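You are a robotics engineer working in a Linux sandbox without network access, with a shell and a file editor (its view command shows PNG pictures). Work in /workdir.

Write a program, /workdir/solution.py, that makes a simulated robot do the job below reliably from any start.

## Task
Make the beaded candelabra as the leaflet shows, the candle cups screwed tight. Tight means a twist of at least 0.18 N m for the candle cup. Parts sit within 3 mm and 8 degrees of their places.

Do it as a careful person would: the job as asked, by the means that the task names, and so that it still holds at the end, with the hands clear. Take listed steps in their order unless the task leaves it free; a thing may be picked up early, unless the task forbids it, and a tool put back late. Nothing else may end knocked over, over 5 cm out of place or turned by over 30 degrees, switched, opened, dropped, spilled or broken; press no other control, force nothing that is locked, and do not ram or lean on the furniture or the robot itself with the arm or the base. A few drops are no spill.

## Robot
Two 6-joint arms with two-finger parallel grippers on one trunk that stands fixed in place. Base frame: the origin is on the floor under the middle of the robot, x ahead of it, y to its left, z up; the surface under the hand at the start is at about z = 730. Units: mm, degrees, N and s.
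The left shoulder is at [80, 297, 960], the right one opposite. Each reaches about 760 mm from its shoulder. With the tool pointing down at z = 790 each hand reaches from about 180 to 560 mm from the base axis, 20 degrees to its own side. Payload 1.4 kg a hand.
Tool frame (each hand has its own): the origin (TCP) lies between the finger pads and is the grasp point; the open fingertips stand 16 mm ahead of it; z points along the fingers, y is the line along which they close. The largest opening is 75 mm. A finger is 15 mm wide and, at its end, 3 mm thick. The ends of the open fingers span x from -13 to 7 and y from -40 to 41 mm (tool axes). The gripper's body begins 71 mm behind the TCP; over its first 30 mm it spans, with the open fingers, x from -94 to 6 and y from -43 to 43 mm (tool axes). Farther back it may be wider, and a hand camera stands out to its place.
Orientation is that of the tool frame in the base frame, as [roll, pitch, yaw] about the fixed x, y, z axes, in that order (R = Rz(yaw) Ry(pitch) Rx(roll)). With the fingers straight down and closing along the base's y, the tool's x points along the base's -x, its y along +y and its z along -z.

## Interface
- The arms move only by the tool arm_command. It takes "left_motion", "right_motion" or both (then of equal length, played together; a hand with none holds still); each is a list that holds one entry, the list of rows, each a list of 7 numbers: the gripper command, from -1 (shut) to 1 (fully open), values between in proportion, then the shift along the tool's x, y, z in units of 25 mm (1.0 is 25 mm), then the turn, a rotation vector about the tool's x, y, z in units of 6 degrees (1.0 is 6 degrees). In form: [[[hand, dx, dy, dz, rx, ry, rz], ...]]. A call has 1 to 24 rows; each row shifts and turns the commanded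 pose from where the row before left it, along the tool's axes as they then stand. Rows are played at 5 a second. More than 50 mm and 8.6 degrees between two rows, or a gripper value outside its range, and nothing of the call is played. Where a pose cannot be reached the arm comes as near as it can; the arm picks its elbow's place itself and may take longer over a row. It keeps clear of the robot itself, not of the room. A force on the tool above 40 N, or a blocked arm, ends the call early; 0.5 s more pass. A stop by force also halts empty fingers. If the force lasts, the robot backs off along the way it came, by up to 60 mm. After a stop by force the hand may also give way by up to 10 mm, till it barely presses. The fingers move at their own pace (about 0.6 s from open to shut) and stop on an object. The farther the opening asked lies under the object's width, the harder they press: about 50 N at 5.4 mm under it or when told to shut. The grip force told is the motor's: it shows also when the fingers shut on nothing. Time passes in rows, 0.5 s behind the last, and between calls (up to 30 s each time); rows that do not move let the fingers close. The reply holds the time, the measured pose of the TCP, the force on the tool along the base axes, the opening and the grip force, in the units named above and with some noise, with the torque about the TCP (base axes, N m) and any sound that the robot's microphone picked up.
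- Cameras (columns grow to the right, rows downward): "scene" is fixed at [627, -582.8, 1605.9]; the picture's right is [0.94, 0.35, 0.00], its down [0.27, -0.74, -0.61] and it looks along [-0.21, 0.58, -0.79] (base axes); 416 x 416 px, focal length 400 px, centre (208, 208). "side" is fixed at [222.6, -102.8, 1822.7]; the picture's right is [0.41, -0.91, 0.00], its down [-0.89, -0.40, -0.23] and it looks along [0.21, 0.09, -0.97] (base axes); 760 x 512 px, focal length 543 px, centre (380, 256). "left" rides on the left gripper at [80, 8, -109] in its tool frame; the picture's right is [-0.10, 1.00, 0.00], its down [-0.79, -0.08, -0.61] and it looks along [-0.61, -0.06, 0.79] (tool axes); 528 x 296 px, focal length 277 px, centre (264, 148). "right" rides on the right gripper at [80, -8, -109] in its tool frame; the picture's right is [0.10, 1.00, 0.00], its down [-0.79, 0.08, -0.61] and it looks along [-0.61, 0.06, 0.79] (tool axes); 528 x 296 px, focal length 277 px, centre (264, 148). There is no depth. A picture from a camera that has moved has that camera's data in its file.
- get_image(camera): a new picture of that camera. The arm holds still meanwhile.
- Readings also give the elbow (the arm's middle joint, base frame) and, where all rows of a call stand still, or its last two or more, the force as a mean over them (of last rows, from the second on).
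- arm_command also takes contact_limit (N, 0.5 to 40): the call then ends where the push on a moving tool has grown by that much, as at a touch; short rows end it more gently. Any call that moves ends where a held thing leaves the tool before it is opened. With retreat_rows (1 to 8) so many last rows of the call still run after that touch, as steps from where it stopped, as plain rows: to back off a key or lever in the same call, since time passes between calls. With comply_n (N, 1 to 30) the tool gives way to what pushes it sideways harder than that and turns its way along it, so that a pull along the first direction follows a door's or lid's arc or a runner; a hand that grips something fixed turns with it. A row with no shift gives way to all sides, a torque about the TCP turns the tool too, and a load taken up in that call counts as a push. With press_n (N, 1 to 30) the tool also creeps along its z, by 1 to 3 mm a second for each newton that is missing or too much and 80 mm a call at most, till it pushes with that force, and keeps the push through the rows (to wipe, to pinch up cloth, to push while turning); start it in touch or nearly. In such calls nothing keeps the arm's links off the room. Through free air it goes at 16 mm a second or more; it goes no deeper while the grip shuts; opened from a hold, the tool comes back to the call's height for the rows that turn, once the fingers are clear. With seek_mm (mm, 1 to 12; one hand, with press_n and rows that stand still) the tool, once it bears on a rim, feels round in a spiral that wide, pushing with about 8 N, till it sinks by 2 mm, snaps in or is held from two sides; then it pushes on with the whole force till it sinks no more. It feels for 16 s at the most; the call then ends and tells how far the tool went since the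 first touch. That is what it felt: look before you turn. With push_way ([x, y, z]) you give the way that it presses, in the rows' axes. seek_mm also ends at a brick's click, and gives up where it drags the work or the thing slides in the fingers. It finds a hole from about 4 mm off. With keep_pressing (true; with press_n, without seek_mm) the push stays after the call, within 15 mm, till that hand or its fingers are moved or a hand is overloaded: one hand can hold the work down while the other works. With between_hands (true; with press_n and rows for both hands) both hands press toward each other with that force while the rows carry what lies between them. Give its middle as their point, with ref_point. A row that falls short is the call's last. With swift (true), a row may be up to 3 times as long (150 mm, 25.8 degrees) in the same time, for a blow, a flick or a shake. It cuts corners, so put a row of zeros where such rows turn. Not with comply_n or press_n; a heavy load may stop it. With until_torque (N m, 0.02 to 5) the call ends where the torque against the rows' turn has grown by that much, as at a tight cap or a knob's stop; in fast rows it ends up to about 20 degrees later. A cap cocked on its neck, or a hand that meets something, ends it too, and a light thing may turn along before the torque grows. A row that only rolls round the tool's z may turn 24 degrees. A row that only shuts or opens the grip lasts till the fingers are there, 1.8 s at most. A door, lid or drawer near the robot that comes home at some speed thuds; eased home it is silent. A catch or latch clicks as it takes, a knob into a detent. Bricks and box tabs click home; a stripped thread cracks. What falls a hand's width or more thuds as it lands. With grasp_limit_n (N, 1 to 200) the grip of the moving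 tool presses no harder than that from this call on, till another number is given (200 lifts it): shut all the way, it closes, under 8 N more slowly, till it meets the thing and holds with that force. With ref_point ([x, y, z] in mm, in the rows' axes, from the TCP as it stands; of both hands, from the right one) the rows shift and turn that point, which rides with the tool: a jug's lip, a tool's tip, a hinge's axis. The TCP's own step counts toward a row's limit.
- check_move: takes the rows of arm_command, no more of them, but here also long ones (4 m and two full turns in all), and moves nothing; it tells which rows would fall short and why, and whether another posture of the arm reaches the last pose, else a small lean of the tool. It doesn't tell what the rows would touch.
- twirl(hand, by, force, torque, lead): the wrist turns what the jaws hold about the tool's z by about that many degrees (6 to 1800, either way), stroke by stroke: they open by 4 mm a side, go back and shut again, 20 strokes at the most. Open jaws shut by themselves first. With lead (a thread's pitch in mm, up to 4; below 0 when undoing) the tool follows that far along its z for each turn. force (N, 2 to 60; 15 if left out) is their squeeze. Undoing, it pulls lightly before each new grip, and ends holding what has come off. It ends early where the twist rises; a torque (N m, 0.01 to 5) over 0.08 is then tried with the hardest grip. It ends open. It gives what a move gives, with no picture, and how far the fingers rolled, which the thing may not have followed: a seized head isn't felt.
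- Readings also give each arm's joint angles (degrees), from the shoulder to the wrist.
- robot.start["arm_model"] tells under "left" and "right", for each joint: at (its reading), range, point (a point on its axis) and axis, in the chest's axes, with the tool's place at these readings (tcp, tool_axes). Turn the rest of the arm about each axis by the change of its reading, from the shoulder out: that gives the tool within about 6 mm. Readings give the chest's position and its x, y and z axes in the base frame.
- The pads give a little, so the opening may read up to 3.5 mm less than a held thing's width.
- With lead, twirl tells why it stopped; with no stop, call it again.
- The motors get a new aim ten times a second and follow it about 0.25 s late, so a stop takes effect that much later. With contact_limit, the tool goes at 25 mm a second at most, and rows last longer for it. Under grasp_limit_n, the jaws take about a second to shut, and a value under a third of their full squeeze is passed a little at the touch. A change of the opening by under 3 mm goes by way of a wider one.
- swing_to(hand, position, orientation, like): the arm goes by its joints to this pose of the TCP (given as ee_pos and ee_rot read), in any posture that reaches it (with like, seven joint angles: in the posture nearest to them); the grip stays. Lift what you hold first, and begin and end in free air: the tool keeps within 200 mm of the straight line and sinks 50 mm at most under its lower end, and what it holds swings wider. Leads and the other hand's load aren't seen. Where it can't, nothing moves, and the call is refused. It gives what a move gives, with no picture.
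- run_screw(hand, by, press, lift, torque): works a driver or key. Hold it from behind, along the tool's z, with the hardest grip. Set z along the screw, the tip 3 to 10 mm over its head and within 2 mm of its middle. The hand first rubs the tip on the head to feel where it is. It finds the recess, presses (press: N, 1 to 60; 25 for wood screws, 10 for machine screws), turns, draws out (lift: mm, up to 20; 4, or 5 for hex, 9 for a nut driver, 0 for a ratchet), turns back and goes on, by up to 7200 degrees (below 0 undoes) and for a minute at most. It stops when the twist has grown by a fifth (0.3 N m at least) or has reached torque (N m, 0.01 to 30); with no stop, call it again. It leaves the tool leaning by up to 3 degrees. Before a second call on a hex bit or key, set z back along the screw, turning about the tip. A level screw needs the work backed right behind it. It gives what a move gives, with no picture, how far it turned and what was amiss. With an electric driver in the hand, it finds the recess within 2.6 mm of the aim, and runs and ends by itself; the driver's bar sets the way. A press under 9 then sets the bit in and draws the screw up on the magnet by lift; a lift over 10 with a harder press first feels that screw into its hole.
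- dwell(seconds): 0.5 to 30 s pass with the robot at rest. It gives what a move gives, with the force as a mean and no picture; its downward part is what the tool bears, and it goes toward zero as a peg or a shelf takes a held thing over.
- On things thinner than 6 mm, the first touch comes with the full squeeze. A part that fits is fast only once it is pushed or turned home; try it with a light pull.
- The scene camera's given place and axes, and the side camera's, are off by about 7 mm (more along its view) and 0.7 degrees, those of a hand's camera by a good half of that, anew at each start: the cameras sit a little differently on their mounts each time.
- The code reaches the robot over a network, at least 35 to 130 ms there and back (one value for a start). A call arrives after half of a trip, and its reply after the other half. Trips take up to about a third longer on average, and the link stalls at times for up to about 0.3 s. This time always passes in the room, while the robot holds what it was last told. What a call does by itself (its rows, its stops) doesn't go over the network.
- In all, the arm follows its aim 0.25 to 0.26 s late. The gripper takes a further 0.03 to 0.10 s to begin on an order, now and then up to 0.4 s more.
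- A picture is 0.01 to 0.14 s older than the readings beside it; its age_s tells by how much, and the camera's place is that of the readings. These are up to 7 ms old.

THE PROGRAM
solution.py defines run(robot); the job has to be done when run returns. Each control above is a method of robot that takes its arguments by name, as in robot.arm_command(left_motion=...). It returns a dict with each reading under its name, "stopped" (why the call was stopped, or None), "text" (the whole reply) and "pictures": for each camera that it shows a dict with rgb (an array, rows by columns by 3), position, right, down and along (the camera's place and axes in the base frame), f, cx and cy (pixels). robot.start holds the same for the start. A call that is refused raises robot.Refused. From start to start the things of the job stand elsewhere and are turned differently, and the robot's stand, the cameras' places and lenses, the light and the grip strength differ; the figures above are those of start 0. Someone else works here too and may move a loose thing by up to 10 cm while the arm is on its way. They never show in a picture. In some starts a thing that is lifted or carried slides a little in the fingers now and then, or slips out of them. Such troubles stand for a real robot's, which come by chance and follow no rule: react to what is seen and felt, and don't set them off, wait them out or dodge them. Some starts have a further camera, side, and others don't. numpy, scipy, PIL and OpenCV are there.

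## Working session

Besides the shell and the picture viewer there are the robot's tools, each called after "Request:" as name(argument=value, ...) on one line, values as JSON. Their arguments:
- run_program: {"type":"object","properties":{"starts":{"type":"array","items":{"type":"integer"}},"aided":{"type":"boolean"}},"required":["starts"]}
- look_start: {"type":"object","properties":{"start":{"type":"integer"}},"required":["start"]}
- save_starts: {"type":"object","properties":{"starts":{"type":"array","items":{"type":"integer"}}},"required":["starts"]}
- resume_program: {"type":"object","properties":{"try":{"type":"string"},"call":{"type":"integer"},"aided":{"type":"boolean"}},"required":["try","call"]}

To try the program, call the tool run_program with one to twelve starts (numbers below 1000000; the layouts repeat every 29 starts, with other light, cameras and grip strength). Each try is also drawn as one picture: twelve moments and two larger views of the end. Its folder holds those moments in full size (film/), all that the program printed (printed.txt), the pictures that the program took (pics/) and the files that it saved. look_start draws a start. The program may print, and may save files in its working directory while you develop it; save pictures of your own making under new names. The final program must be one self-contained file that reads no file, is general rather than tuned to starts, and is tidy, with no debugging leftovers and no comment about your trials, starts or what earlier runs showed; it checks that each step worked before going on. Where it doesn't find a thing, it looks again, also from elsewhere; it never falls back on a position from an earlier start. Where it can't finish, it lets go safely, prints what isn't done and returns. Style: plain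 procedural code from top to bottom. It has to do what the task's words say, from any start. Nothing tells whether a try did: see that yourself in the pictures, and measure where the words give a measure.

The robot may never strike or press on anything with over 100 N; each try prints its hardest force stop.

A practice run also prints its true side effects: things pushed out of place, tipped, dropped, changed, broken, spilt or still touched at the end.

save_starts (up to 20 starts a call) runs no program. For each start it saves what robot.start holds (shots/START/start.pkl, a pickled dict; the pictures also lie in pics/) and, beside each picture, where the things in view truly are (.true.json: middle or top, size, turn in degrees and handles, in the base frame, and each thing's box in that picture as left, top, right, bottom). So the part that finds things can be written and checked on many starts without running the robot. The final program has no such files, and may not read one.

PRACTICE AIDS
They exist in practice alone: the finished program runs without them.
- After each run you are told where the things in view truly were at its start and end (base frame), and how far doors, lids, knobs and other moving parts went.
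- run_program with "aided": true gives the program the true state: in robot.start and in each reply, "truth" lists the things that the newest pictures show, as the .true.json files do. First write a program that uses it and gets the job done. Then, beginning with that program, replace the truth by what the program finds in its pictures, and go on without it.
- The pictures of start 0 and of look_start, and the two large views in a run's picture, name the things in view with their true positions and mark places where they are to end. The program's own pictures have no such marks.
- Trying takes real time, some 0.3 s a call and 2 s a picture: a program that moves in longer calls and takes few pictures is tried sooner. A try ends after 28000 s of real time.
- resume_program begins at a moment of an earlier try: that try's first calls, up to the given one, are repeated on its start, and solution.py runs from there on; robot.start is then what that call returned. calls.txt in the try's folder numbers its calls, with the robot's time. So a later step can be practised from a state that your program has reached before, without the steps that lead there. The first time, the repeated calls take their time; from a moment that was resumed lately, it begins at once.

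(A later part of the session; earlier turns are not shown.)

```bash
cd /workdir; mkdir -p dev; cat > dev/common.py <<'E'
import json,pickle,numpy as np,cv2
def load(i):
    s=pickle.load(open(f'/workdir/shots/{i}/start.pkl','rb'))
    t={}
    for c in ['scene','side','left','right']:
        try:
            for x in json.load(open(f'/workdir/shots/{i}/pics/000_{c}.true.json'))['things']:
                t[(x['name'],tuple(x['centre']))]=x
        except FileNotFoundError: pass
    return s,list(t.values())
E
python3 -c "
import sys;sys.path.insert(0,'dev')
from common import *
allr=[]
for i in range(40):
    s,t=load(i)
    r=[min(np.hypot(x['centre'][0]-60,x['centre'][1]-sg*300) for sg in (1,-1)) for x in t]
    c=np.array([x['centre'] for x in t])
    print(i,list(s['pictures']),len(t),np.sort(r).round()[[0,-5,-4,-3,-2,-1]],c.min(0),c.max(0),sorted(set(x['foot_top_z'][0] for x in t)),max(x['tilt'] for x in t))
"
```

```text
0 ['scene', 'right', 'left', 'side'] 16 [271. 534. 621. 631. 656. 670.] [ 321. -256.  735.] [729. 413. 757.] [730.0, 738.0, 739.0] 3
1 ['scene', 'right', 'left', 'side'] 16 [344. 527. 536. 606. 620. 654.] [ 348. -416.  735.] [666. 299. 757.] [726.0, 730.0, 739.0] 23
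2 ['scene', 'right', 'left', 'side'] 16 [268. 490. 495. 571. 572. 625.] [ 274. -390.  735.] [632. 311. 752.] [730.0, 739.0] 0
3 ['scene', 'right', 'left', 'side'] 16 [342. 589. 611. 635. 642. 741.] [ 336. -325.  735.] [794. 409. 752.] [730.0, 739.0] 0
4 ['scene', 'right', 'left', 'side'] 16 [282. 563. 564. 589. 590. 628.] [ 333. -306.  735.] [650. 316. 757.] [730.0, 739.0] 0
5 ['scene', 'right', 'left', 'side'] 16 [331. 563. 589. 589. 601. 689.] [ 346. -414.  735.] [743. 210. 752.] [730.0, 738.0, 739.0] 90
6 ['scene', 'right', 'left', 'side'] 16 [290. 630. 643. 646. 670. 694.] [ 344. -321.  735.] [754. 414. 757.] [725.0, 730.0, 739.0] 27
7 ['scene', 'right', 'left', 'side'] 16 [257. 564. 568. 582. 599. 607.] [ 308. -427.  735.] [631. 320. 751.] [730.0, 739.0] 0
8 ['scene', 'right', 'left', 'side'] 16 [340. 607. 622. 623. 625. 647.] [ 339. -428.  735.] [700. 316. 757.] [730.0, 739.0] 0
9 ['scene', 'right', 'left', 'side'] 16 [302. 482. 493. 533. 580. 604.] [ 341. -316.  735.] [617. 404. 757.] [730.0, 739.0] 0
10 ['scene', 'right', 'left', 'side'] 16 [289. 487. 508. 572. 637. 676.] [ 287. -344.  736.] [736. 243. 757.] [730.0, 739.0] 0
11 ['scene', 'right', 'left', 'side'] 16 [313. 495. 570. 573. 578. 680.] [ 295. -329.  735.] [740. 404. 757.] [730.0, 739.0] 0
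12 ['scene', 'right', 'left', 'side'] 16 [286. 571. 605. 642. 647. 664.] [ 279. -273.  735.] [723. 398. 752.] [730.0, 739.0] 0
13 ['scene', 'right', 'left', 'side'] 16 [297. 535. 582. 599. 600. 649.] [ 341. -295.  735.] [660. 394. 757.] [730.0, 739.0] 0
14 ['scene', 'right', 'left', 'side'] 16 [264. 543. 549. 566. 578. 619.] [ 309. -400.  735.] [626. 300. 757.] [730.0, 739.0] 4
15 ['scene', 'right', 'left', 'side'] 16 [269. 556. 585. 611. 630. 682.] [ 328. -221.  735.] [726. 452. 751.] [727.0, 730.0, 739.0] 19
16 ['scene', 'right', 'left', 'side'] 16 [323. 588. 641. 647. 680. 705.] [ 331. -304.  735.] [765. 383. 751.] [730.0, 739.0] 0
17 ['scene', 'right', 'left', 'side'] 16 [353. 576. 621. 629. 648. 668.] [ 402. -349.  736.] [687. 362. 757.] [730.0, 738.0, 739.0] 4
18 ['scene', 'right', 'left', 'side'] 16 [335. 507. 509. 569. 597. 624.] [ 321. -324.  735.] [629. 372. 757.] [726.0, 730.0, 739.0] 90
19 ['scene', 'right', 'left', 'side'] 16 [284. 519. 546. 591. 613. 626.] [ 321. -263.  740.] [629. 443. 751.] [730.0, 739.0] 0
20 ['scene', 'right', 'left', 'side'] 16 [370. 594. 611. 615. 644. 659.] [ 354. -401.  735.] [711. 306. 757.] [730.0, 739.0] 0
21 ['scene', 'right', 'left', 'side'] 16 [319. 536. 621. 631. 668. 682.] [ 352. -364.  735.] [691. 367. 757.] [730.0, 739.0] 0
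22 ['scene', 'right', 'left', 'side'] 16 [272. 552. 562. 566. 588. 676.] [ 279. -271.  735.] [735. 446. 757.] [730.0, 739.0] 1
23 ['scene', 'right', 'left', 'side'] 16 [304. 565. 565. 591. 599. 646.] [ 338. -404.  735.] [642. 321. 757.] [730.0, 739.0] 0
24 ['scene', 'right', 'left', 'side'] 16 [337. 569. 589. 598. 637. 666.] [ 346. -320.  736.] [722. 417. 751.] [730.0, 739.0] 0
25 ['scene', 'right', 'left', 'side'] 16 [323. 518. 533. 600. 630. 647.] [ 344. -328.  735.] [689. 434. 749.] [730.0, 739.0] 0
26 ['scene', 'right', 'left', 'side'] 16 [355. 575. 619. 626. 655. 665.] [ 382. -189.  736.] [692. 507. 752.] [730.0, 739.0] 0
27 ['scene', 'right', 'left', 'side'] 16 [313. 576. 579. 638. 638. 648.] [ 335. -368.  735.] [707. 342. 757.] [730.0, 739.0] 0
28 ['scene', 'right', 'left', 'side'] 16 [309. 551. 570. 580. 601. 646.] [ 332. -377.  735.] [637. 354. 757.] [730.0, 739.0] 2
29 ['scene', 'right', 'left', 'side'] 16 [271. 534. 621. 631. 656. 670.] [ 321. -256.  735.] [729. 413. 757.] [730.0, 738.0, 739.0] 3
30 ['scene', 'right', 'left', 'side'] 16 [344. 527. 536. 606. 620. 654.] [ 348. -416.  735.] [666. 299. 757.] [726.0, 730.0, 739.0] 23
31 ['scene', 'right', 'left', 'side'] 16 [268. 490. 495. 571. 572. 625.] [ 274. -390.  735.] [632. 311. 752.] [730.0, 739.0] 0
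32 ['scene', 'right', 'left', 'side'] 16 [342. 589. 611. 635. 642. 741.] [ 336. -325.  735.] [794. 409. 752.] [730.0, 739.0] 0
33 ['scene', 'right', 'left', 'side'] 16 [282. 563. 564. 589. 590. 628.] [ 333. -306.  735.] [650. 316. 757.] [730.0, 739.0] 0
34 ['scene', 'right', 'left', 'side'] 16 [331. 563. 588. 589. 601. 689.] [ 346. -414.  735.] [743. 210. 752.] [730.0, 738.0, 739.0] 90
35 ['scene', 'right', 'left', 'side'] 16 [290. 630. 643. 646. 670. 694.] [ 344. -321.  735.] [754. 414. 757.] [725.0, 730.0, 739.0] 27
36 ['scene', 'right', 'left', 'side'] 16 [257. 564. 568. 582. 599. 607.] [ 308. -427.  735.] [631. 320. 751.] [730.0, 739.0] 0
37 ['scene', 'right', 'left', 'side'] 16 [340. 607. 622. 623. 625. 647.] [ 339. -428.  735.] [700. 316. 757.] [730.0, 739.0] 0
38 ['scene', 'right', 'left', 'side'] 16 [302. 482. 493. 533. 580. 604.] [ 341. -316.  735.] [617. 403. 757.] [730.0, 739.0] 0
39 ['scene', 'right', 'left', 'side'] 16 [289. 487. 508. 572. 637. 676.] [ 287. -344.  736.] [736. 243. 757.] [730.0, 739.0] 0
```

View /workdir/runs/003_start3/pics/000_side.png

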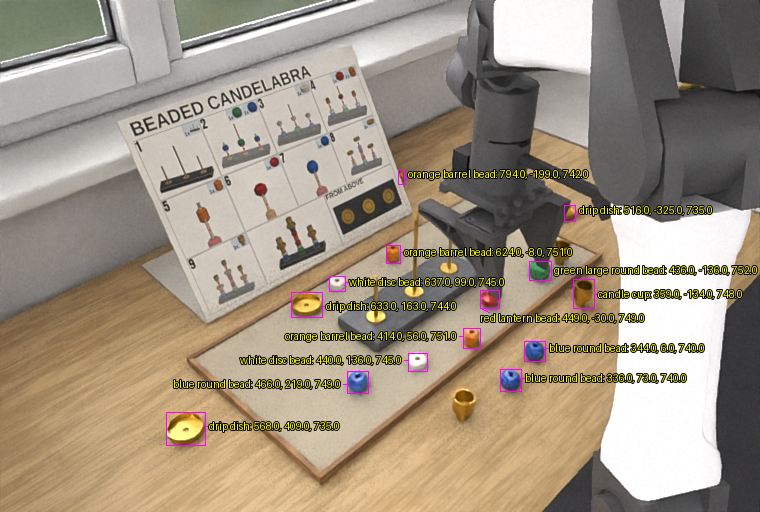

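```bash
cd /workdir; python3 -c "
import sys;sys.path.insert(0,'dev')
from common import *
for i in range(40):
    s,t=load(i)
    for x in t:
        if x['tilt']>1: print(i,x)
print()
for i in range(29):
    s,t=load(i)
    for x in t:
        r=min(np.hypot(x['centre'][0]-60,x['centre'][1]-sg*300) for sg in (1,-1))
        if r>660: print(i,round(r),x['name'],x['centre'])
"
cat > dev/kin.py <<'E'
import numpy as np,pickle
from scipy.spatial.transform import Rotation as Rot
s=pickle.load(open('/workdir/shots/0/start.pkl','rb'))
def fk(m,q):
    R=np.eye(3);t=np.zeros(3)
    for j in range(7):
        a=np.array(m['axis'][j]);
        if not a.any(): continue
        a=a/np.linalg.norm(a);p=np.array(m['point'][j])
        Rj=Rot.from_rotvec(a*np.radians(q[j]-m['at'][j])).as_matrix()
        t=t+R@(p-Rj@p);R=R@Rj
    return R@np.array(m['tcp'])+t+[0,0,960],R@np.array(m['tool_axes']).T
if __name__=='__main__':
    np.set_printoptions(precision=2,suppress=True)
    for h in ('left','right'):
        m=s['arm_model'][h]
        print(fk(m,m['at']))
        q0=[0,0,0,90,0,90,0]
        R=np.eye(3);t=np.zeros(3)
        for j in range(7):
            a=np.array(m['axis'][j]);
            if not a.any(): continue
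            a=a/np.linalg.norm(a);p=np.array(m['point'][j])
            print(j,R@p+t,R@a)
            Rj=Rot.from_rotvec(a*np.radians(q0[j]-m['at'][j])).as_matrix()
            t=t+R@(p-Rj@p);R=R@Rj
        print(fk(m,q0))
E
python3 dev/kin.py
```

```text
0 {'name': 'red lantern bead', 'centre': [413.0, -214.0, 749.0], 'size': [28.0, 26.0, 20.0], 'yaw': -125.0, 'tilt': 3, 'foot_top_z': [738.0, 760.0], 'box': [403, 94, 427, 114]}
0 {'name': 'orange barrel bead', 'centre': [412.0, -78.0, 751.0], 'size': [22.0, 20.0, 24.0], 'yaw': 0.0, 'tilt': 2, 'foot_top_z': [739.0, 764.0], 'box': [505, 96, 528, 117]}
1 {'name': 'blue round bead', 'centre': [382.0, 180.0, 743.0], 'size': [28.0, 26.0, 21.0], 'yaw': -56.0, 'tilt': 23, 'foot_top_z': [726.0, 760.0]}
1 {'name': 'orange barrel bead', 'centre': [412.0, 54.0, 751.0], 'size': [22.0, 20.0, 24.0], 'yaw': 31.0, 'tilt': 2, 'foot_top_z': [739.0, 764.0], 'box': [446, 76, 473, 98]}
5 {'name': 'red lantern bead', 'centre': [455.0, -337.0, 749.0], 'size': [28.0, 26.0, 20.0], 'yaw': -113.0, 'tilt': 4, 'foot_top_z': [738.0, 761.0]}
5 {'name': 'orange barrel bead', 'centre': [373.0, 191.0, 740.0], 'size': [22.0, 20.0, 24.0], 'yaw': -81.0, 'tilt': 90, 'foot_top_z': [730.0, 750.0]}
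6 {'name': 'red lantern bead', 'centre': [382.0, -162.0, 742.0], 'size': [28.0, 26.0, 20.0], 'yaw': 55.0, 'tilt': 27, 'foot_top_z': [725.0, 760.0], 'box': [211, 91, 230, 110]}
14 {'name': 'red lantern bead', 'centre': [563.0, -337.0, 750.0], 'size': [28.0, 26.0, 20.0], 'yaw': -8.0, 'tilt': 4, 'foot_top_z': [739.0, 760.0], 'box': [299, 212, 315, 227]}
15 {'name': 'green large round bead', 'centre': [589.0, -221.0, 746.0], 'size': [34.0, 32.0, 26.0], 'yaw': 80.0, 'tilt': 19, 'foot_top_z': [727.0, 764.0]}
17 {'name': 'orange barrel bead', 'centre': [462.0, 127.0, 751.0], 'size': [22.0, 20.0, 24.0], 'yaw': 134.0, 'tilt': 4, 'foot_top_z': [738.0, 764.0], 'box': [415, 154, 435, 172]}
18 {'name': 'orange barrel bead', 'centre': [561.0, 372.0, 740.0], 'size': [22.0, 20.0, 24.0], 'yaw': 177.0, 'tilt': 90, 'foot_top_z': [726.0, 755.0]}
28 {'name': 'blue round bead', 'centre': [630.0, -287.0, 750.0], 'size': [28.0, 26.0, 21.0], 'yaw': 171.0, 'tilt': 2, 'foot_top_z': [739.0, 761.0], 'box': [321, 228, 334, 243]}
29 {'name': 'red lantern bead', 'centre': [413.0, -214.0, 749.0], 'size': [28.0, 26.0, 20.0], 'yaw': -125.0, 'tilt': 3, 'foot_top_z': [738.0, 760.0], 'box': [394, 83, 417, 103]}
29 {'name': 'orange barrel bead', 'centre': [412.0, -78.0, 751.0], 'size': [22.0, 20.0, 24.0], 'yaw': 0.0, 'tilt': 2, 'foot_top_z': [739.0, 764.0], 'box': [491, 84, 516, 104]}
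30 {'name': 'blue round bead', 'centre': [382.0, 180.0, 743.0], 'size': [28.0, 26.0, 21.0], 'yaw': -56.0, 'tilt': 23, 'foot_top_z': [726.0, 760.0]}
30 {'name': 'orange barrel bead', 'centre': [412.0, 54.0, 751.0], 'size': [22.0, 20.0, 24.0], 'yaw': 31.0, 'tilt': 2, 'foot_top_z': [739.0, 764.0]}
34 {'name': 'red lantern bead', 'centre': [455.0, -337.0, 749.0], 'size': [28.0, 26.0, 20.0], 'yaw': -113.0, 'tilt': 4, 'foot_top_z': [738.0, 761.0], 'box': [105, 68, 132, 92]}
34 {'name': 'orange barrel bead', 'centre': [373.0, 191.0, 740.0], 'size': [22.0, 20.0, 24.0], 'yaw': -81.0, 'tilt': 90, 'foot_top_z': [730.0, 750.0]}
35 {'name': 'red lantern bead', 'centre': [382.0, -162.0, 742.0], 'size': [28.0, 26.0, 20.0], 'yaw': 55.0, 'tilt': 27, 'foot_top_z': [725.0, 760.0], 'box': [225, 60, 245, 81]}

0 670 drip dish [729.0, -256.0, 735.0]
3 741 orange barrel bead [794.0, -199.0, 742.0]
5 689 white disc bead [743.0, 210.0, 736.0]
6 694 drip dish [754.0, 298.0, 735.0]
6 670 blue round bead [730.0, -281.0, 740.0]
10 676 orange barrel bead [736.0, -308.0, 742.0]
11 680 drip dish [740.0, 293.0, 735.0]
12 664 drip dish [723.0, -273.0, 735.0]
15 682 candle cup [726.0, -152.0, 748.0]
16 680 white disc bead [738.0, -247.0, 736.0]
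16 705 orange barrel bead [765.0, 302.0, 742.0]
17 668 candle cup [676.0, -41.0, 757.0]
21 682 blue round bead [687.0, -32.0, 749.0]
21 668 white disc bead [668.0, 24.0, 745.0]
22 676 orange barrel bead [735.0, 337.0, 742.0]
24 666 candle cup [722.0, -229.0, 748.0]
26 665 orange barrel bead [692.0, 507.0, 742.0]
(array([297.2, 260.3, 962. ]), array([[-1.,  0.,  0.],
       [ 0.,  1., -0.],
       [-0., -0., -1.]]))
0 [ 60.  300.  -40.9] [ 0.  0. -1.]
1 [ 80.   299.98   0.  ] [-0.  1.  0.]
3 [ 80.02 299.99 263.99] [-0.  1.  0.]
4 [325.03 300.03 323.96] [-0.  1.  0.]
5 [398.98 300.03 363.44] [-0. -0.  1.]
6 [434.33 299.99 323.92] [-1.  0. -0.]
(array([ 565.28,  299.95, 1239.96]), array([[ 0.,  0.,  1.],
       [-0.,  1., -0.],
       [-1., -0.,  0.]]))
(array([ 294.8, -407. ,  963.2]), array([[-1.  ,  0.  ,  0.  ],
       [ 0.  ,  1.  , -0.01],
       [-0.  , -0.01, -1.  ]]))
0 [  60.  -300.   -40.9] [0. 0. 1.]
1 [  80.   -300.01    0.  ] [0. 1. 0.]
3 [  80.   -299.97  263.99] [ 0.  1. -0.]
4 [ 324.99 -299.96  324.02] [0. 1. 0.]
5 [ 399.07 -300.03  363.58] [-0.  0. -1.]
6 [ 434.29 -299.98  324.05] [ 1. -0. -0.]
(array([ 565.34, -299.99, 1239.99]), array([[ 0.,  0.,  1.],
       [-0.,  1., -0.],
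       [-1., -0., -0.]]))
```

```bash
cd /workdir; cat > solution.py <<'E'
import numpy as np, time, pickle
from scipy.spatial.transform import Rotation as Rot

def pose(r,h):
    return np.array(r[h+'_ee_pos']), Rot.from_euler('xyz', r[h+'_ee_rot'], degrees=True).as_matrix()
def ori(yaw,tilt):
    return Rot.from_euler('z',yaw,degrees=True).as_matrix()@Rot.from_euler('y',-tilt,degrees=True).as_matrix()@np.diag([-1.,1,-1])
def run(robot):
    print([a for a in dir(robot) if not a.startswith('_')])
    print(robot.start.keys())
    print(robot.start.get('truth'))
    cmd={h:pose(robot.start,h) for h in ('left','right')}
    def go(h,p,R,g=1,**k):
        p0,R0=cmd[h];p=np.array(p,float)
        rv=Rot.from_matrix(R0.T@R).as_rotvec()
        n=int(max(1,np.ceil(np.linalg.norm(p-p0)/25),np.ceil(np.degrees(np.linalg.norm(rv))/6)))
        rows=[];Rk=R0
        for i in range(n):
            rows.append([g,*(Rk.T@(p-p0)/n/25),*(np.degrees(rv)/n/6)])
            Rk=Rk@Rot.from_rotvec(rv/n).as_matrix()
        t=time.time()
        r=robot.arm_command(**{h+'_motion':[[list(map(float,x)) for x in rows]]},**k)
        cmd[h]=(p,R)
        pp,RR=pose(r,h)
        print('go',h,p,n,'err',(pp-p).round(1),Rot.from_matrix(RR@R.T).as_rotvec(degrees=True).round(2),list(r.get('pictures',{})),round(time.time()-t,2),r['stopped'])
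        return r
    r=go('left',[450,150,960],ori(-20,15))
    print(r['text']); print(r.keys())
    r=robot.get_image(camera='left'); print(r['text']); print(r.keys())
    r=go('left',[600,60,930],ori(-15,35))
    r=robot.get_image(camera='left')
    r=go('left',[680,100,900],ori(-10,38))
    r=robot.get_image(camera='left')
    r=go('left',[680,0,900],ori(-15,42))
    r=robot.get_image(camera='left')
    r=go('left',[450,150,930],ori(-20,25))
    r=go('left',[490,140,850],ori(-15,25))
    r=robot.get_image(camera='left')
    r=go('right',[460,-110,850],ori(35,25))
    r=robot.get_image(camera='right')
    r=go('right',[440,-40,880],ori(80,30))
    r=robot.get_image(camera='right')
    r=robot.get_image(camera='side')
    r=robot.get_image(camera='scene')
    for d in (0.5,0.5,0.5,0.5,1,1,1,1,-1,-1,-1,-1,-1,-1,-1,-1):
        p,R=cmd['right']
        r=go('right',p+[d,0,0],R)
    print(r['text'])
    r=robot.dwell(seconds=1);print(r['text'])
E
```

```text
(no output)
```

Request:
run_program(starts=[0], aided=true)

```text
start 0: the program ran to its end; ended at 30 s after 34 calls; force stops 0; side effects: none; picture: runs/004_start0/film.png
truly, at the start (base frame, mm): blue round bead middle [417.0, 413.0, 740.0], turned 80.0 degrees; white disc bead middle [588.0, -223.0, 745.0], turned 21.0 degrees; orange barrel bead middle [621.0, -12.0, 751.0], turned -116.0 degrees; drip dish middle [425.0, 153.0, 744.0], turned -60.0 degrees; green large round bead middle [338.0, 110.0, 743.0], turned -71.0 degrees; white disc bead middle [499.0, 316.0, 745.0], turned -90.0 degrees; red lantern bead middle [323.0, -234.0, 740.0], turned 121.0 degrees; orange barrel bead middle [715.0, 338.0, 742.0], turned -127.0 degrees; red lantern bead middle [413.0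, -214.0, 749.0], turned -125.0 degrees; blue round bead middle [420.0, 231.0, 749.0], turned 114.0 degrees; drip dish middle [632.0, 59.0, 744.0], turned -5.0 degrees; blue round bead middle [484.0, -103.0, 749.0], turned 2.0 degrees; white disc bead middle [321.0, -53.0, 736.0], turned 45.0 degrees; orange barrel bead middle [412.0, -78.0, 751.0], turned 0.0 degrees; drip dish middle [729.0, -256.0, 735.0], turned -63.0 degrees; candle cup middle [444.0, 88.0, 757.0], turned -157.0 degrees
truly, at the end (base frame, mm): blue round bead middle [417.0, 413.0, 740.0], turned 80.0 degrees; white disc bead middle [588.0, -223.0, 745.0], turned 21.0 degrees; orange barrel bead middle [621.0, -12.0, 751.0], turned -116.0 degrees; drip dish middle [425.0, 153.0, 744.0], turned -60.0 degrees; green large round bead middle [338.0, 110.0, 743.0], turned -71.0 degrees; white disc bead middle [499.0, 316.0, 745.0], turned -90.0 degrees; red lantern bead middle [323.0, -234.0, 740.0], turned 121.0 degrees; orange barrel bead middle [715.0, 338.0, 742.0], turned -127.0 degrees; red lantern bead middle [413.0, -214.0, 749.0], turned -125.0 degrees; blue round bead middle [420.0, 231.0, 749.0], turned 114.0 degrees; drip dish middle [632.0, 59.0, 744.0], turned -5.0 degrees; blue round bead middle [484.0, -103.0, 749.0], turned 2.0 degrees; white disc bead middle [321.0, -53.0, 736.0], turned 45.0 degrees; orange barrel bead middle [412.0, -78.0, 751.0], turned 0.0 degrees; drip dish middle [729.0, -256.0, 735.0], turned -63.0 degrees; candle cup middle [444.0, 88.0, 757.0], turned -157.0 degrees
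42. -40. 880.] 1 err [0.4 0.  0.5] [-0.24 -0.22 -0.25] [] 0.73 None
go right [443. -40. 880.] 1 err [0.5 0.1 0.6] [-0.24 -0.22 -0.25] [] 0.87 None
go right [444. -40. 880.] 1 err [0.5 0.6 0.5] [-0.34 -0.2  -0.25] [] 0.99 None
go right [445. -40. 880.] 1 err [ 0.5 -0.1  0.5] [-0.34 -0.2  -0.25] [] 0.77 None
go right [446. -40. 880.] 1 err [ 0.  -0.1  0.8] [-0.34 -0.2  -0.25] [] 1.8 None
go right [445. -40. 880.] 1 err [0.7 0.1 0.4] [-0.42 -0.1  -0.2 ] [] 0.93 None
go right [444. -40. 880.] 1 err [ 0.6 -0.1  0.1] [-0.41 -0.02 -0.15] [] 0.92 None
go right [443. -40. 880.] 1 err [ 0.2 -0.4 -1.1] [-0.49  0.09 -0.1 ] [] 1.15 None
go right [442. -40. 880.] 1 err [ 0.  -0.9 -1. ] [-0.49  0.09 -0.1 ] [] 1.13 None
go right [441. -40. 880.] 1 err [-0.3 -1.  -1.3] [-0.49  0.09  0.  ] [] 1.04 None
go right [440. -40. 880.] 1 err [-0.4 -1.   0.2] [-0.41 -0.02  0.05] [] 0.8 None
go right [439. -40. 880.] 1 err [-0.4 -1.5 -1.3] [-0.51  0.    0.05] [] 1.83 None
go right [438. -40. 880.] 1 err [-0.2 -0.6 -1.3] [-0.49  0.09  0.1 ] [] 0.8 None
time: 28.9
left_ee_pos: [422.2, 197.2, 893.0]
left_ee_rot: [-179.8, 19.6, 165.6]
left_wrist_force: [0.6, 0.5, 0.2]
left_moment: [0.03, 0.03, -0.03]
left_width: 75.0
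left_grip_force: 0.2
left_joint angles: [15.8, 17.1, 0.0, 104.8, 38.6, 90.3, 1.3]
left_elbow: [154.2, 273.1, 1211.8]
right_ee_pos: [437.8, -40.6, 878.7]
right_ee_rot: [180.0, 29.5, -99.9]
right_wrist_force: [2.6, 1.1, 0.6]
right_moment: [0.02, 0.0, 0.02]
right_width: 75.0
right_grip_force: 0.1
right_joint angles: [30.3, 32.2, 0.0, 87.3, 40.4, 67.9, -45.8]
right_elbow: [198.9, -218.9, 1183.0]
right joints allow a turn about the tool's z of: [170.0, -70.0]
chest position: [0.2, -0.1, 959.8]
chest axes: [[1.0, 0.0, 0.0], [0.0, 1.0, 0.0], [0.0, 0.0, 1.0]]
time: 30.4
left_ee_pos: [422.2, 197.2, 893.0]
left_ee_rot: [-179.8, 19.6, 165.6]
left_wrist_force: [-0.7, -0.4, 0.4]
left_mean force: [-0.57, 0.08, -0.04]
left_moment: [-0.03, 0.05, 0.0]
left_width: 75.0
left_grip_force: 0.1
left_joint angles: [15.8, 17.1, 0.0, 104.7, 38.6, 90.3, 1.3]
left_elbow: [154.2, 273.1, 1211.8]
right_ee_pos: [437.8, -40.6, 878.7]
right_ee_rot: [180.0, 29.5, -99.9]
right_wrist_force: [2.0, 0.5, -0.1]
right_mean force: [1.55, 0.74, -0.2]
right_moment: [0.03, 0.01, 0.01]
right_width: 75.0
right_grip_force: 0.1
right_joint angles: [30.3, 32.2, 0.0, 87.3, 40.4, 67.9, -45.8]
right_elbow: [198.9, -218.9, 1183.0]
chest position: [0.2, -0.1, 959.8]
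chest axes: [[1.0, 0.0, 0.0], [0.0, 1.0, 0.0], [0.0, 0.0, 1.0]]
```

```bash
cd /workdir; ls runs/004_start0 runs/004_start0/pics; cut -c1-400 runs/004_start0/printed.txt | head -75; head -12 runs/004_start0/calls.txt | cut -c1-200; python3 -c "
import cv2,numpy as np,glob
fs=[f for f in sorted(glob.glob('runs/004_start0/pics/*.png')) if ('left' in f or 'right' in f) and '000' not in f.split('/')[-1]]
print(fs)
ims=[cv2.resize(cv2.imread(f)[::-1,::-1],None,fx=1.5,fy=1.5,interpolation=cv2.INTER_CUBIC) for f in fs]
if len(ims)%2: ims.append(ims[0]*0)
cv2.imwrite('pics/a.png',np.vstack([np.hstack(ims[i:i+2]) for i in range(0,len(ims),2)]))
"
```

```text
runs/004_start0:
calls.txt
film
film.png
pics
printed.txt
solution.py

runs/004_start0/pics:
000_left.json
000_left.png
000_right.json
000_right.png
000_scene.json
000_scene.png
000_side.json
000_side.png
002_left.json
002_left.png
004_left.json
004_left.png
007_left.json
007_left.png
009_left.json
009_left.png
013_left.json
013_left.png
015_right.json
015_right.png
018_right.json
018_right.png
019_side.json
019_side.png
020_scene.json
020_scene.png
['Refused', 'start']
dict_keys(['stopped', 'text', 'time', 'left_ee_pos', 'left_ee_rot', 'left_wrist_force', 'left_moment', 'left_width', 'left_grip_force', 'left_joint angles', 'left_elbow', 'right_ee_pos', 'right_ee_rot', 'right_wrist_force', 'right_moment', 'right_width', 'right_grip_force', 'right_joint angles', 'right_elbow', 'chest position', 'chest axes', 'truth', 'pictures', 'arm_model'])
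[{'name': 'blue round bead', 'centre': [417.0, 413.0, 740.0], 'size': [28.0, 26.0, 21.0], 'yaw': 80.0, 'tilt': 0, 'foot_top_z': [730.0, 751.0]}, {'name': 'white disc bead', 'centre': [588.0, -223.0, 745.0], 'size': [26.0, 24.0, 12.0], 'yaw': 21.0, 'tilt': 0, 'foot_top_z': [739.0, 751.0]}, {'name': 'orange barrel bead', 'centre': [621.0, -12.0, 751.0], 'size': [22.0, 20.0, 24.0], 'yaw': -116.0, 'ti
go left [450. 150. 960.] 8 err [-1.  -0.3  0.2] [-0.06  0.13 -0.03] [] 1.96 None
time: 2.2
left_ee_pos: [449.0, 149.7, 960.2]
left_ee_rot: [-179.9, 14.9, 160.0]
left_wrist_force: [-2.9, 1.7, -0.4]
left_moment: [0.02, 0.02, 0.02]
left_width: 75.0
left_grip_force: 0.1
left_joint angles: [21.1, 28.5, 0.0, 72.7, 63.9, 90.2, 1.1]
left_elbow: [196.0, 248.1, 1191.8]
right_ee_pos: [294.9, -407.1, 963.2]
right_ee_rot: [-179.4, 0.1, 179.7]
right_wrist_force: [-0.9, 0.1, -0.1]
right_moment: [0.0, 0.0, -0.04]
right_width: 75.0
right_grip_force: 0.0
right_joint angles: [-20.7, 5.7, 0.0, 102.4, 71.6, 90.5, -20.5]
right_elbow: [103.0, -315.9, 1223.0]
left joints allow a turn about the tool's z of: [120.0, -120.0]
chest position: [0.2, -0.1, 959.8]
chest axes: [[1.0, 0.0, 0.0], [0.0, 1.0, 0.0], [0.0, 0.0, 1.0]]
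dict_keys(['stopped', 'text', 'time', 'left_ee_pos', 'left_ee_rot', 'left_wrist_force', 'left_moment', 'left_width', 'left_grip_force', 'left_joint angles', 'left_elbow', 'right_ee_pos', 'right_ee_rot', 'right_wrist_force', 'right_moment', 'right_width', 'right_grip_force', 'right_joint angles', 'right_elbow', "left joints allow a turn about the tool's z of", 'chest position', 'chest axes', 'truth
taken
dict_keys(['stopped', 'text', 'taken', 'truth', 'pictures'])
go left [600.  60. 930.] 8 err [ 0.4 -0.6  1.1] [-0.24 -0.25 -0.42] [] 2.54 None
go left [680. 100. 900.] 4 err [-59.5 -29.8  19.9] [ 0.51  2.45 -3.7 ] [] 1.42 None
go left [680.   0. 900.] 4 err [-63.4  60.   16.5] [1.69 6.48 0.7 ] [] 0.74 None
go left [450. 150. 930.] 12 err [-57.7  55.2  45.6] [1.55 5.5  0.95] [] 4.39 None
go left [490. 140. 850.] 4 err [-68.2  57.2  43.8] [1.26 5.15 0.56] [] 1.53 None
go right [ 460. -110.  850.] 15 err [-1.6 -1.1  0.3] [-0.1   0.3  -0.16] [] 3.94 None
go right [440. -40. 880.] 8 err [ 0.4 -0.2 -0.2] [-0.33 -0.12 -0.2 ] [] 2.82 None
go right [440.5 -40.  880. ] 1 err [ 0.  -0.2 -0.1] [-0.23 -0.14 -0.2 ] [] 0.9 None
go right [441. -40. 880.] 1 err [ 0.4 -0.8  0.4] [-0.23 -0.14 -0.2 ] [] 0.77 None
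go right [441.5 -40.  880. ] 1 err [0.1 0.4 0.7] [-0.24 -0.22 -0.15] [] 0.9 None
go right [442. -40. 880.] 1 err [0.4 0.  0.5] [-0.24 -0.22 -0.25] [] 0.73 None
go right [443. -40. 880.] 1 err [0.5 0.1 0.6] [-0.24 -0.22 -0.25] [] 0.87 None
go right [444. -40. 880.] 1 err [0.5 0.6 0.5] [-0.34 -0.2  -0.25] [] 0.99 None
go right [445. -40. 880.] 1 err [ 0.5 -0.1  0.5] [-0.34 -0.2  -0.25] [] 0.77 None
go right [446. -40. 880.] 1 err [ 0.  -0.1  0.8] [-0.34 -0.2  -0.25] [] 1.8 None
go right [445. -40. 880.] 1 err [0.7 0.1 0.4] [-0.42 -0.1  -0.2 ] [] 0.93 None
go right [444. -40. 880.] 1 err [ 0.6 -0.1  0.1] [-0.41 -0.02 -0.15] [] 0.92 None
go right [443. -40. 880.] 1 err [ 0.2 -0.4 -1.1] [-0.49  0.09 -0.1 ] [] 1.15 None
go right [442. -40. 880.] 1 err [ 0.  -0.9 -1. ] [-0.49  0.09 -0.1 ] [] 1.13 None
go right [441. -40. 880.] 1 err [-0.3 -1.  -1.3] [-0.49  0.09  0.  ] [] 1.04 None
go right [440. -40. 880.] 1 err [-0.4 -1.   0.2] [-0.41 -0.02  0.05] [] 0.8 None
go right [439. -40. 880.] 1 err [-0.4 -1.5 -1.3] [-0.51  0.    0.05] [] 1.83 None
go right [438. -40. 880.] 1 err [-0.2 -0.6 -1.3] [-0.49  0.09  0.1 ] [] 0.8 None
time: 28.9
left_ee_pos: [422.2, 197.2, 893.0]
left_ee_rot: [-179.8, 19.6, 165.6]
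left_wrist_force: [0.6, 0.5, 0.2]
left_moment: [0.03, 0.03, -0.03]
left_width: 75.0
left_grip_force: 0.2
left_joint angles: [15.8, 17.1, 0.0, 104.8, 38.6, 90.3, 1.3]
left_elbow: [154.2, 273.1, 1211.8]
right_ee_pos: [437.8, -40.6, 878.7]
right_ee_rot: [180.0, 29.5, -99.9]
right_wrist_force: [2.6, 1.1, 0.6]
right_moment: [0.02, 0.0, 0.02]
right_width: 75.0
right_grip_force: 0.1
right_joint angles: [30.3, 32.2, 0.0, 87.3, 40.4, 67.9, -45.8]
right_elbow: [198.9, -218.9, 1183.0]
right joints allow a turn about the tool's z of: [170.0, -70.0]
chest position: [0.2, -0.1, 959.8]
chest axes: [[1.0, 0.0, 0.0], [0.0, 1.0, 0.0], [0.0, 0.0, 1.0]]
time: 30.4
left_ee_pos: [422.2, 197.2, 893.0]
left_ee_rot: [-179.8, 19.6, 165.6]
left_wrist_force: [-0.7, -0.4, 0.4]
left_mean force: [-0.57, 0.08, -0.04]
1 2.2 s arm_command
2 2.2 s get_image
3 4.4 s arm_command
4 4.5 s get_image
5 5.4 s arm_command
6 5.5 s get_image
7 6.3 s arm_command
8 6.3 s get_image
9 9.3 s arm_command
10 10.7 s arm_command
11 10.7 s get_image
12 14.3 s arm_command
['runs/004_start0/pics/002_left.png', 'runs/004_start0/pics/004_left.png', 'runs/004_start0/pics/007_left.png', 'runs/004_start0/pics/009_left.png', 'runs/004_start0/pics/013_left.png', 'runs/004_start0/pics/015_right.png', 'runs/004_start0/pics/018_right.png']
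```

View /workdir/pics/a.png

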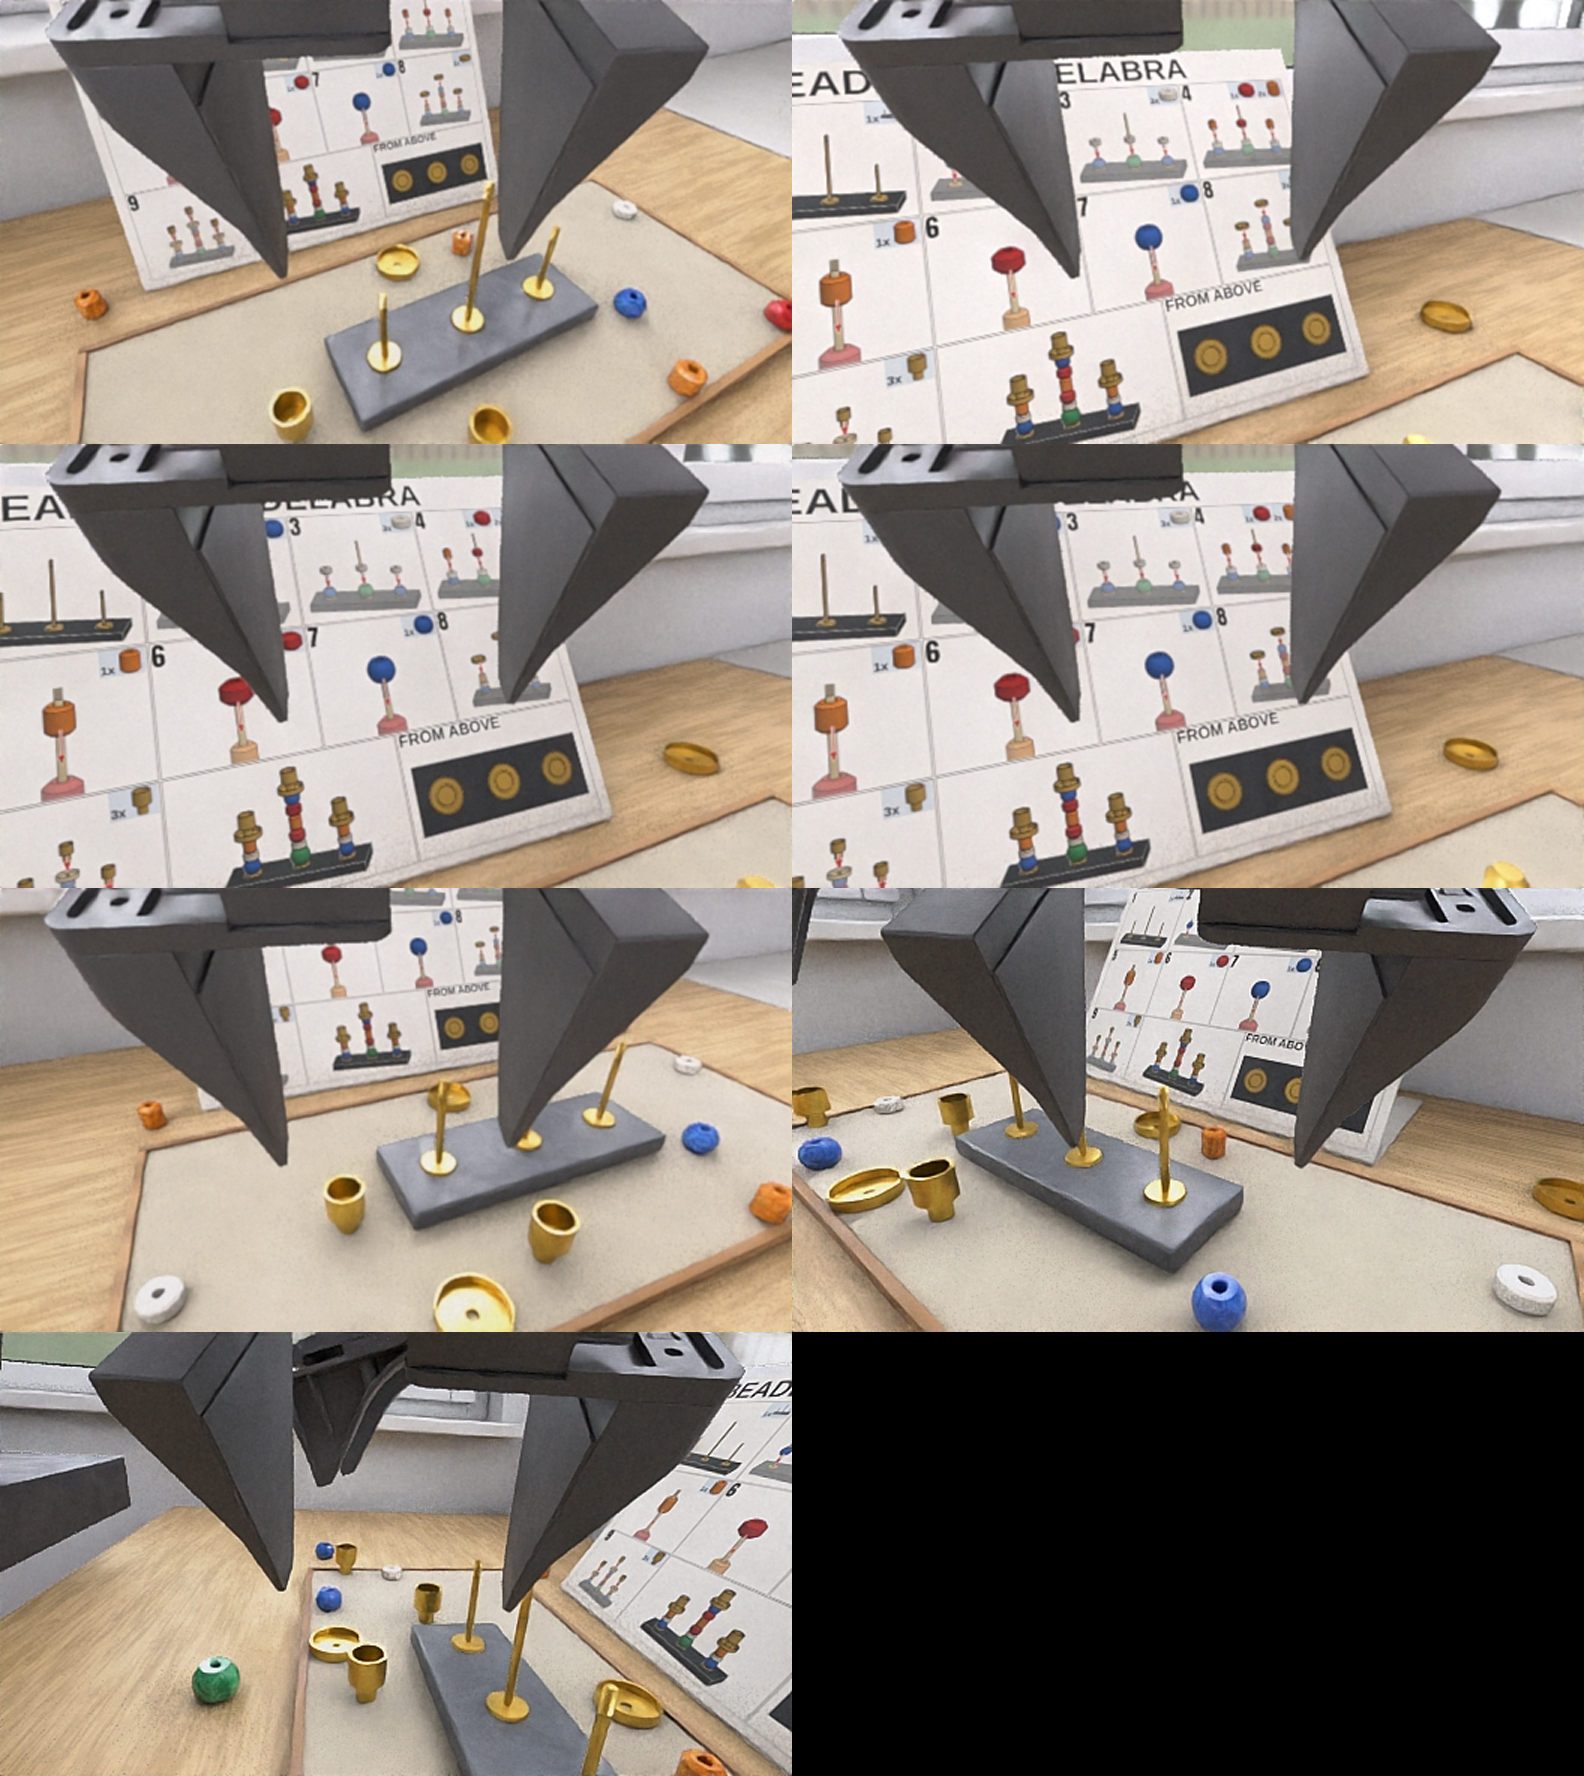

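```bash
cd /workdir; python3 -c "
import cv2,numpy as np,glob
def L(f): return cv2.imread('runs/004_start0/pics/'+f)[::-1,::-1]
a=L('015_right.png');b=L('018_right.png')
A=cv2.resize(a[100:296,0:330],None,fx=4.8,fy=4.8,interpolation=cv2.INTER_CUBIC)
B=cv2.resize(b[130:296,120:450],None,fx=4.8,fy=4.8,interpolation=cv2.INTER_CUBIC)
cv2.imwrite('pics/a.png',np.vstack([A,B]))
"
```

```text
(no output)
```

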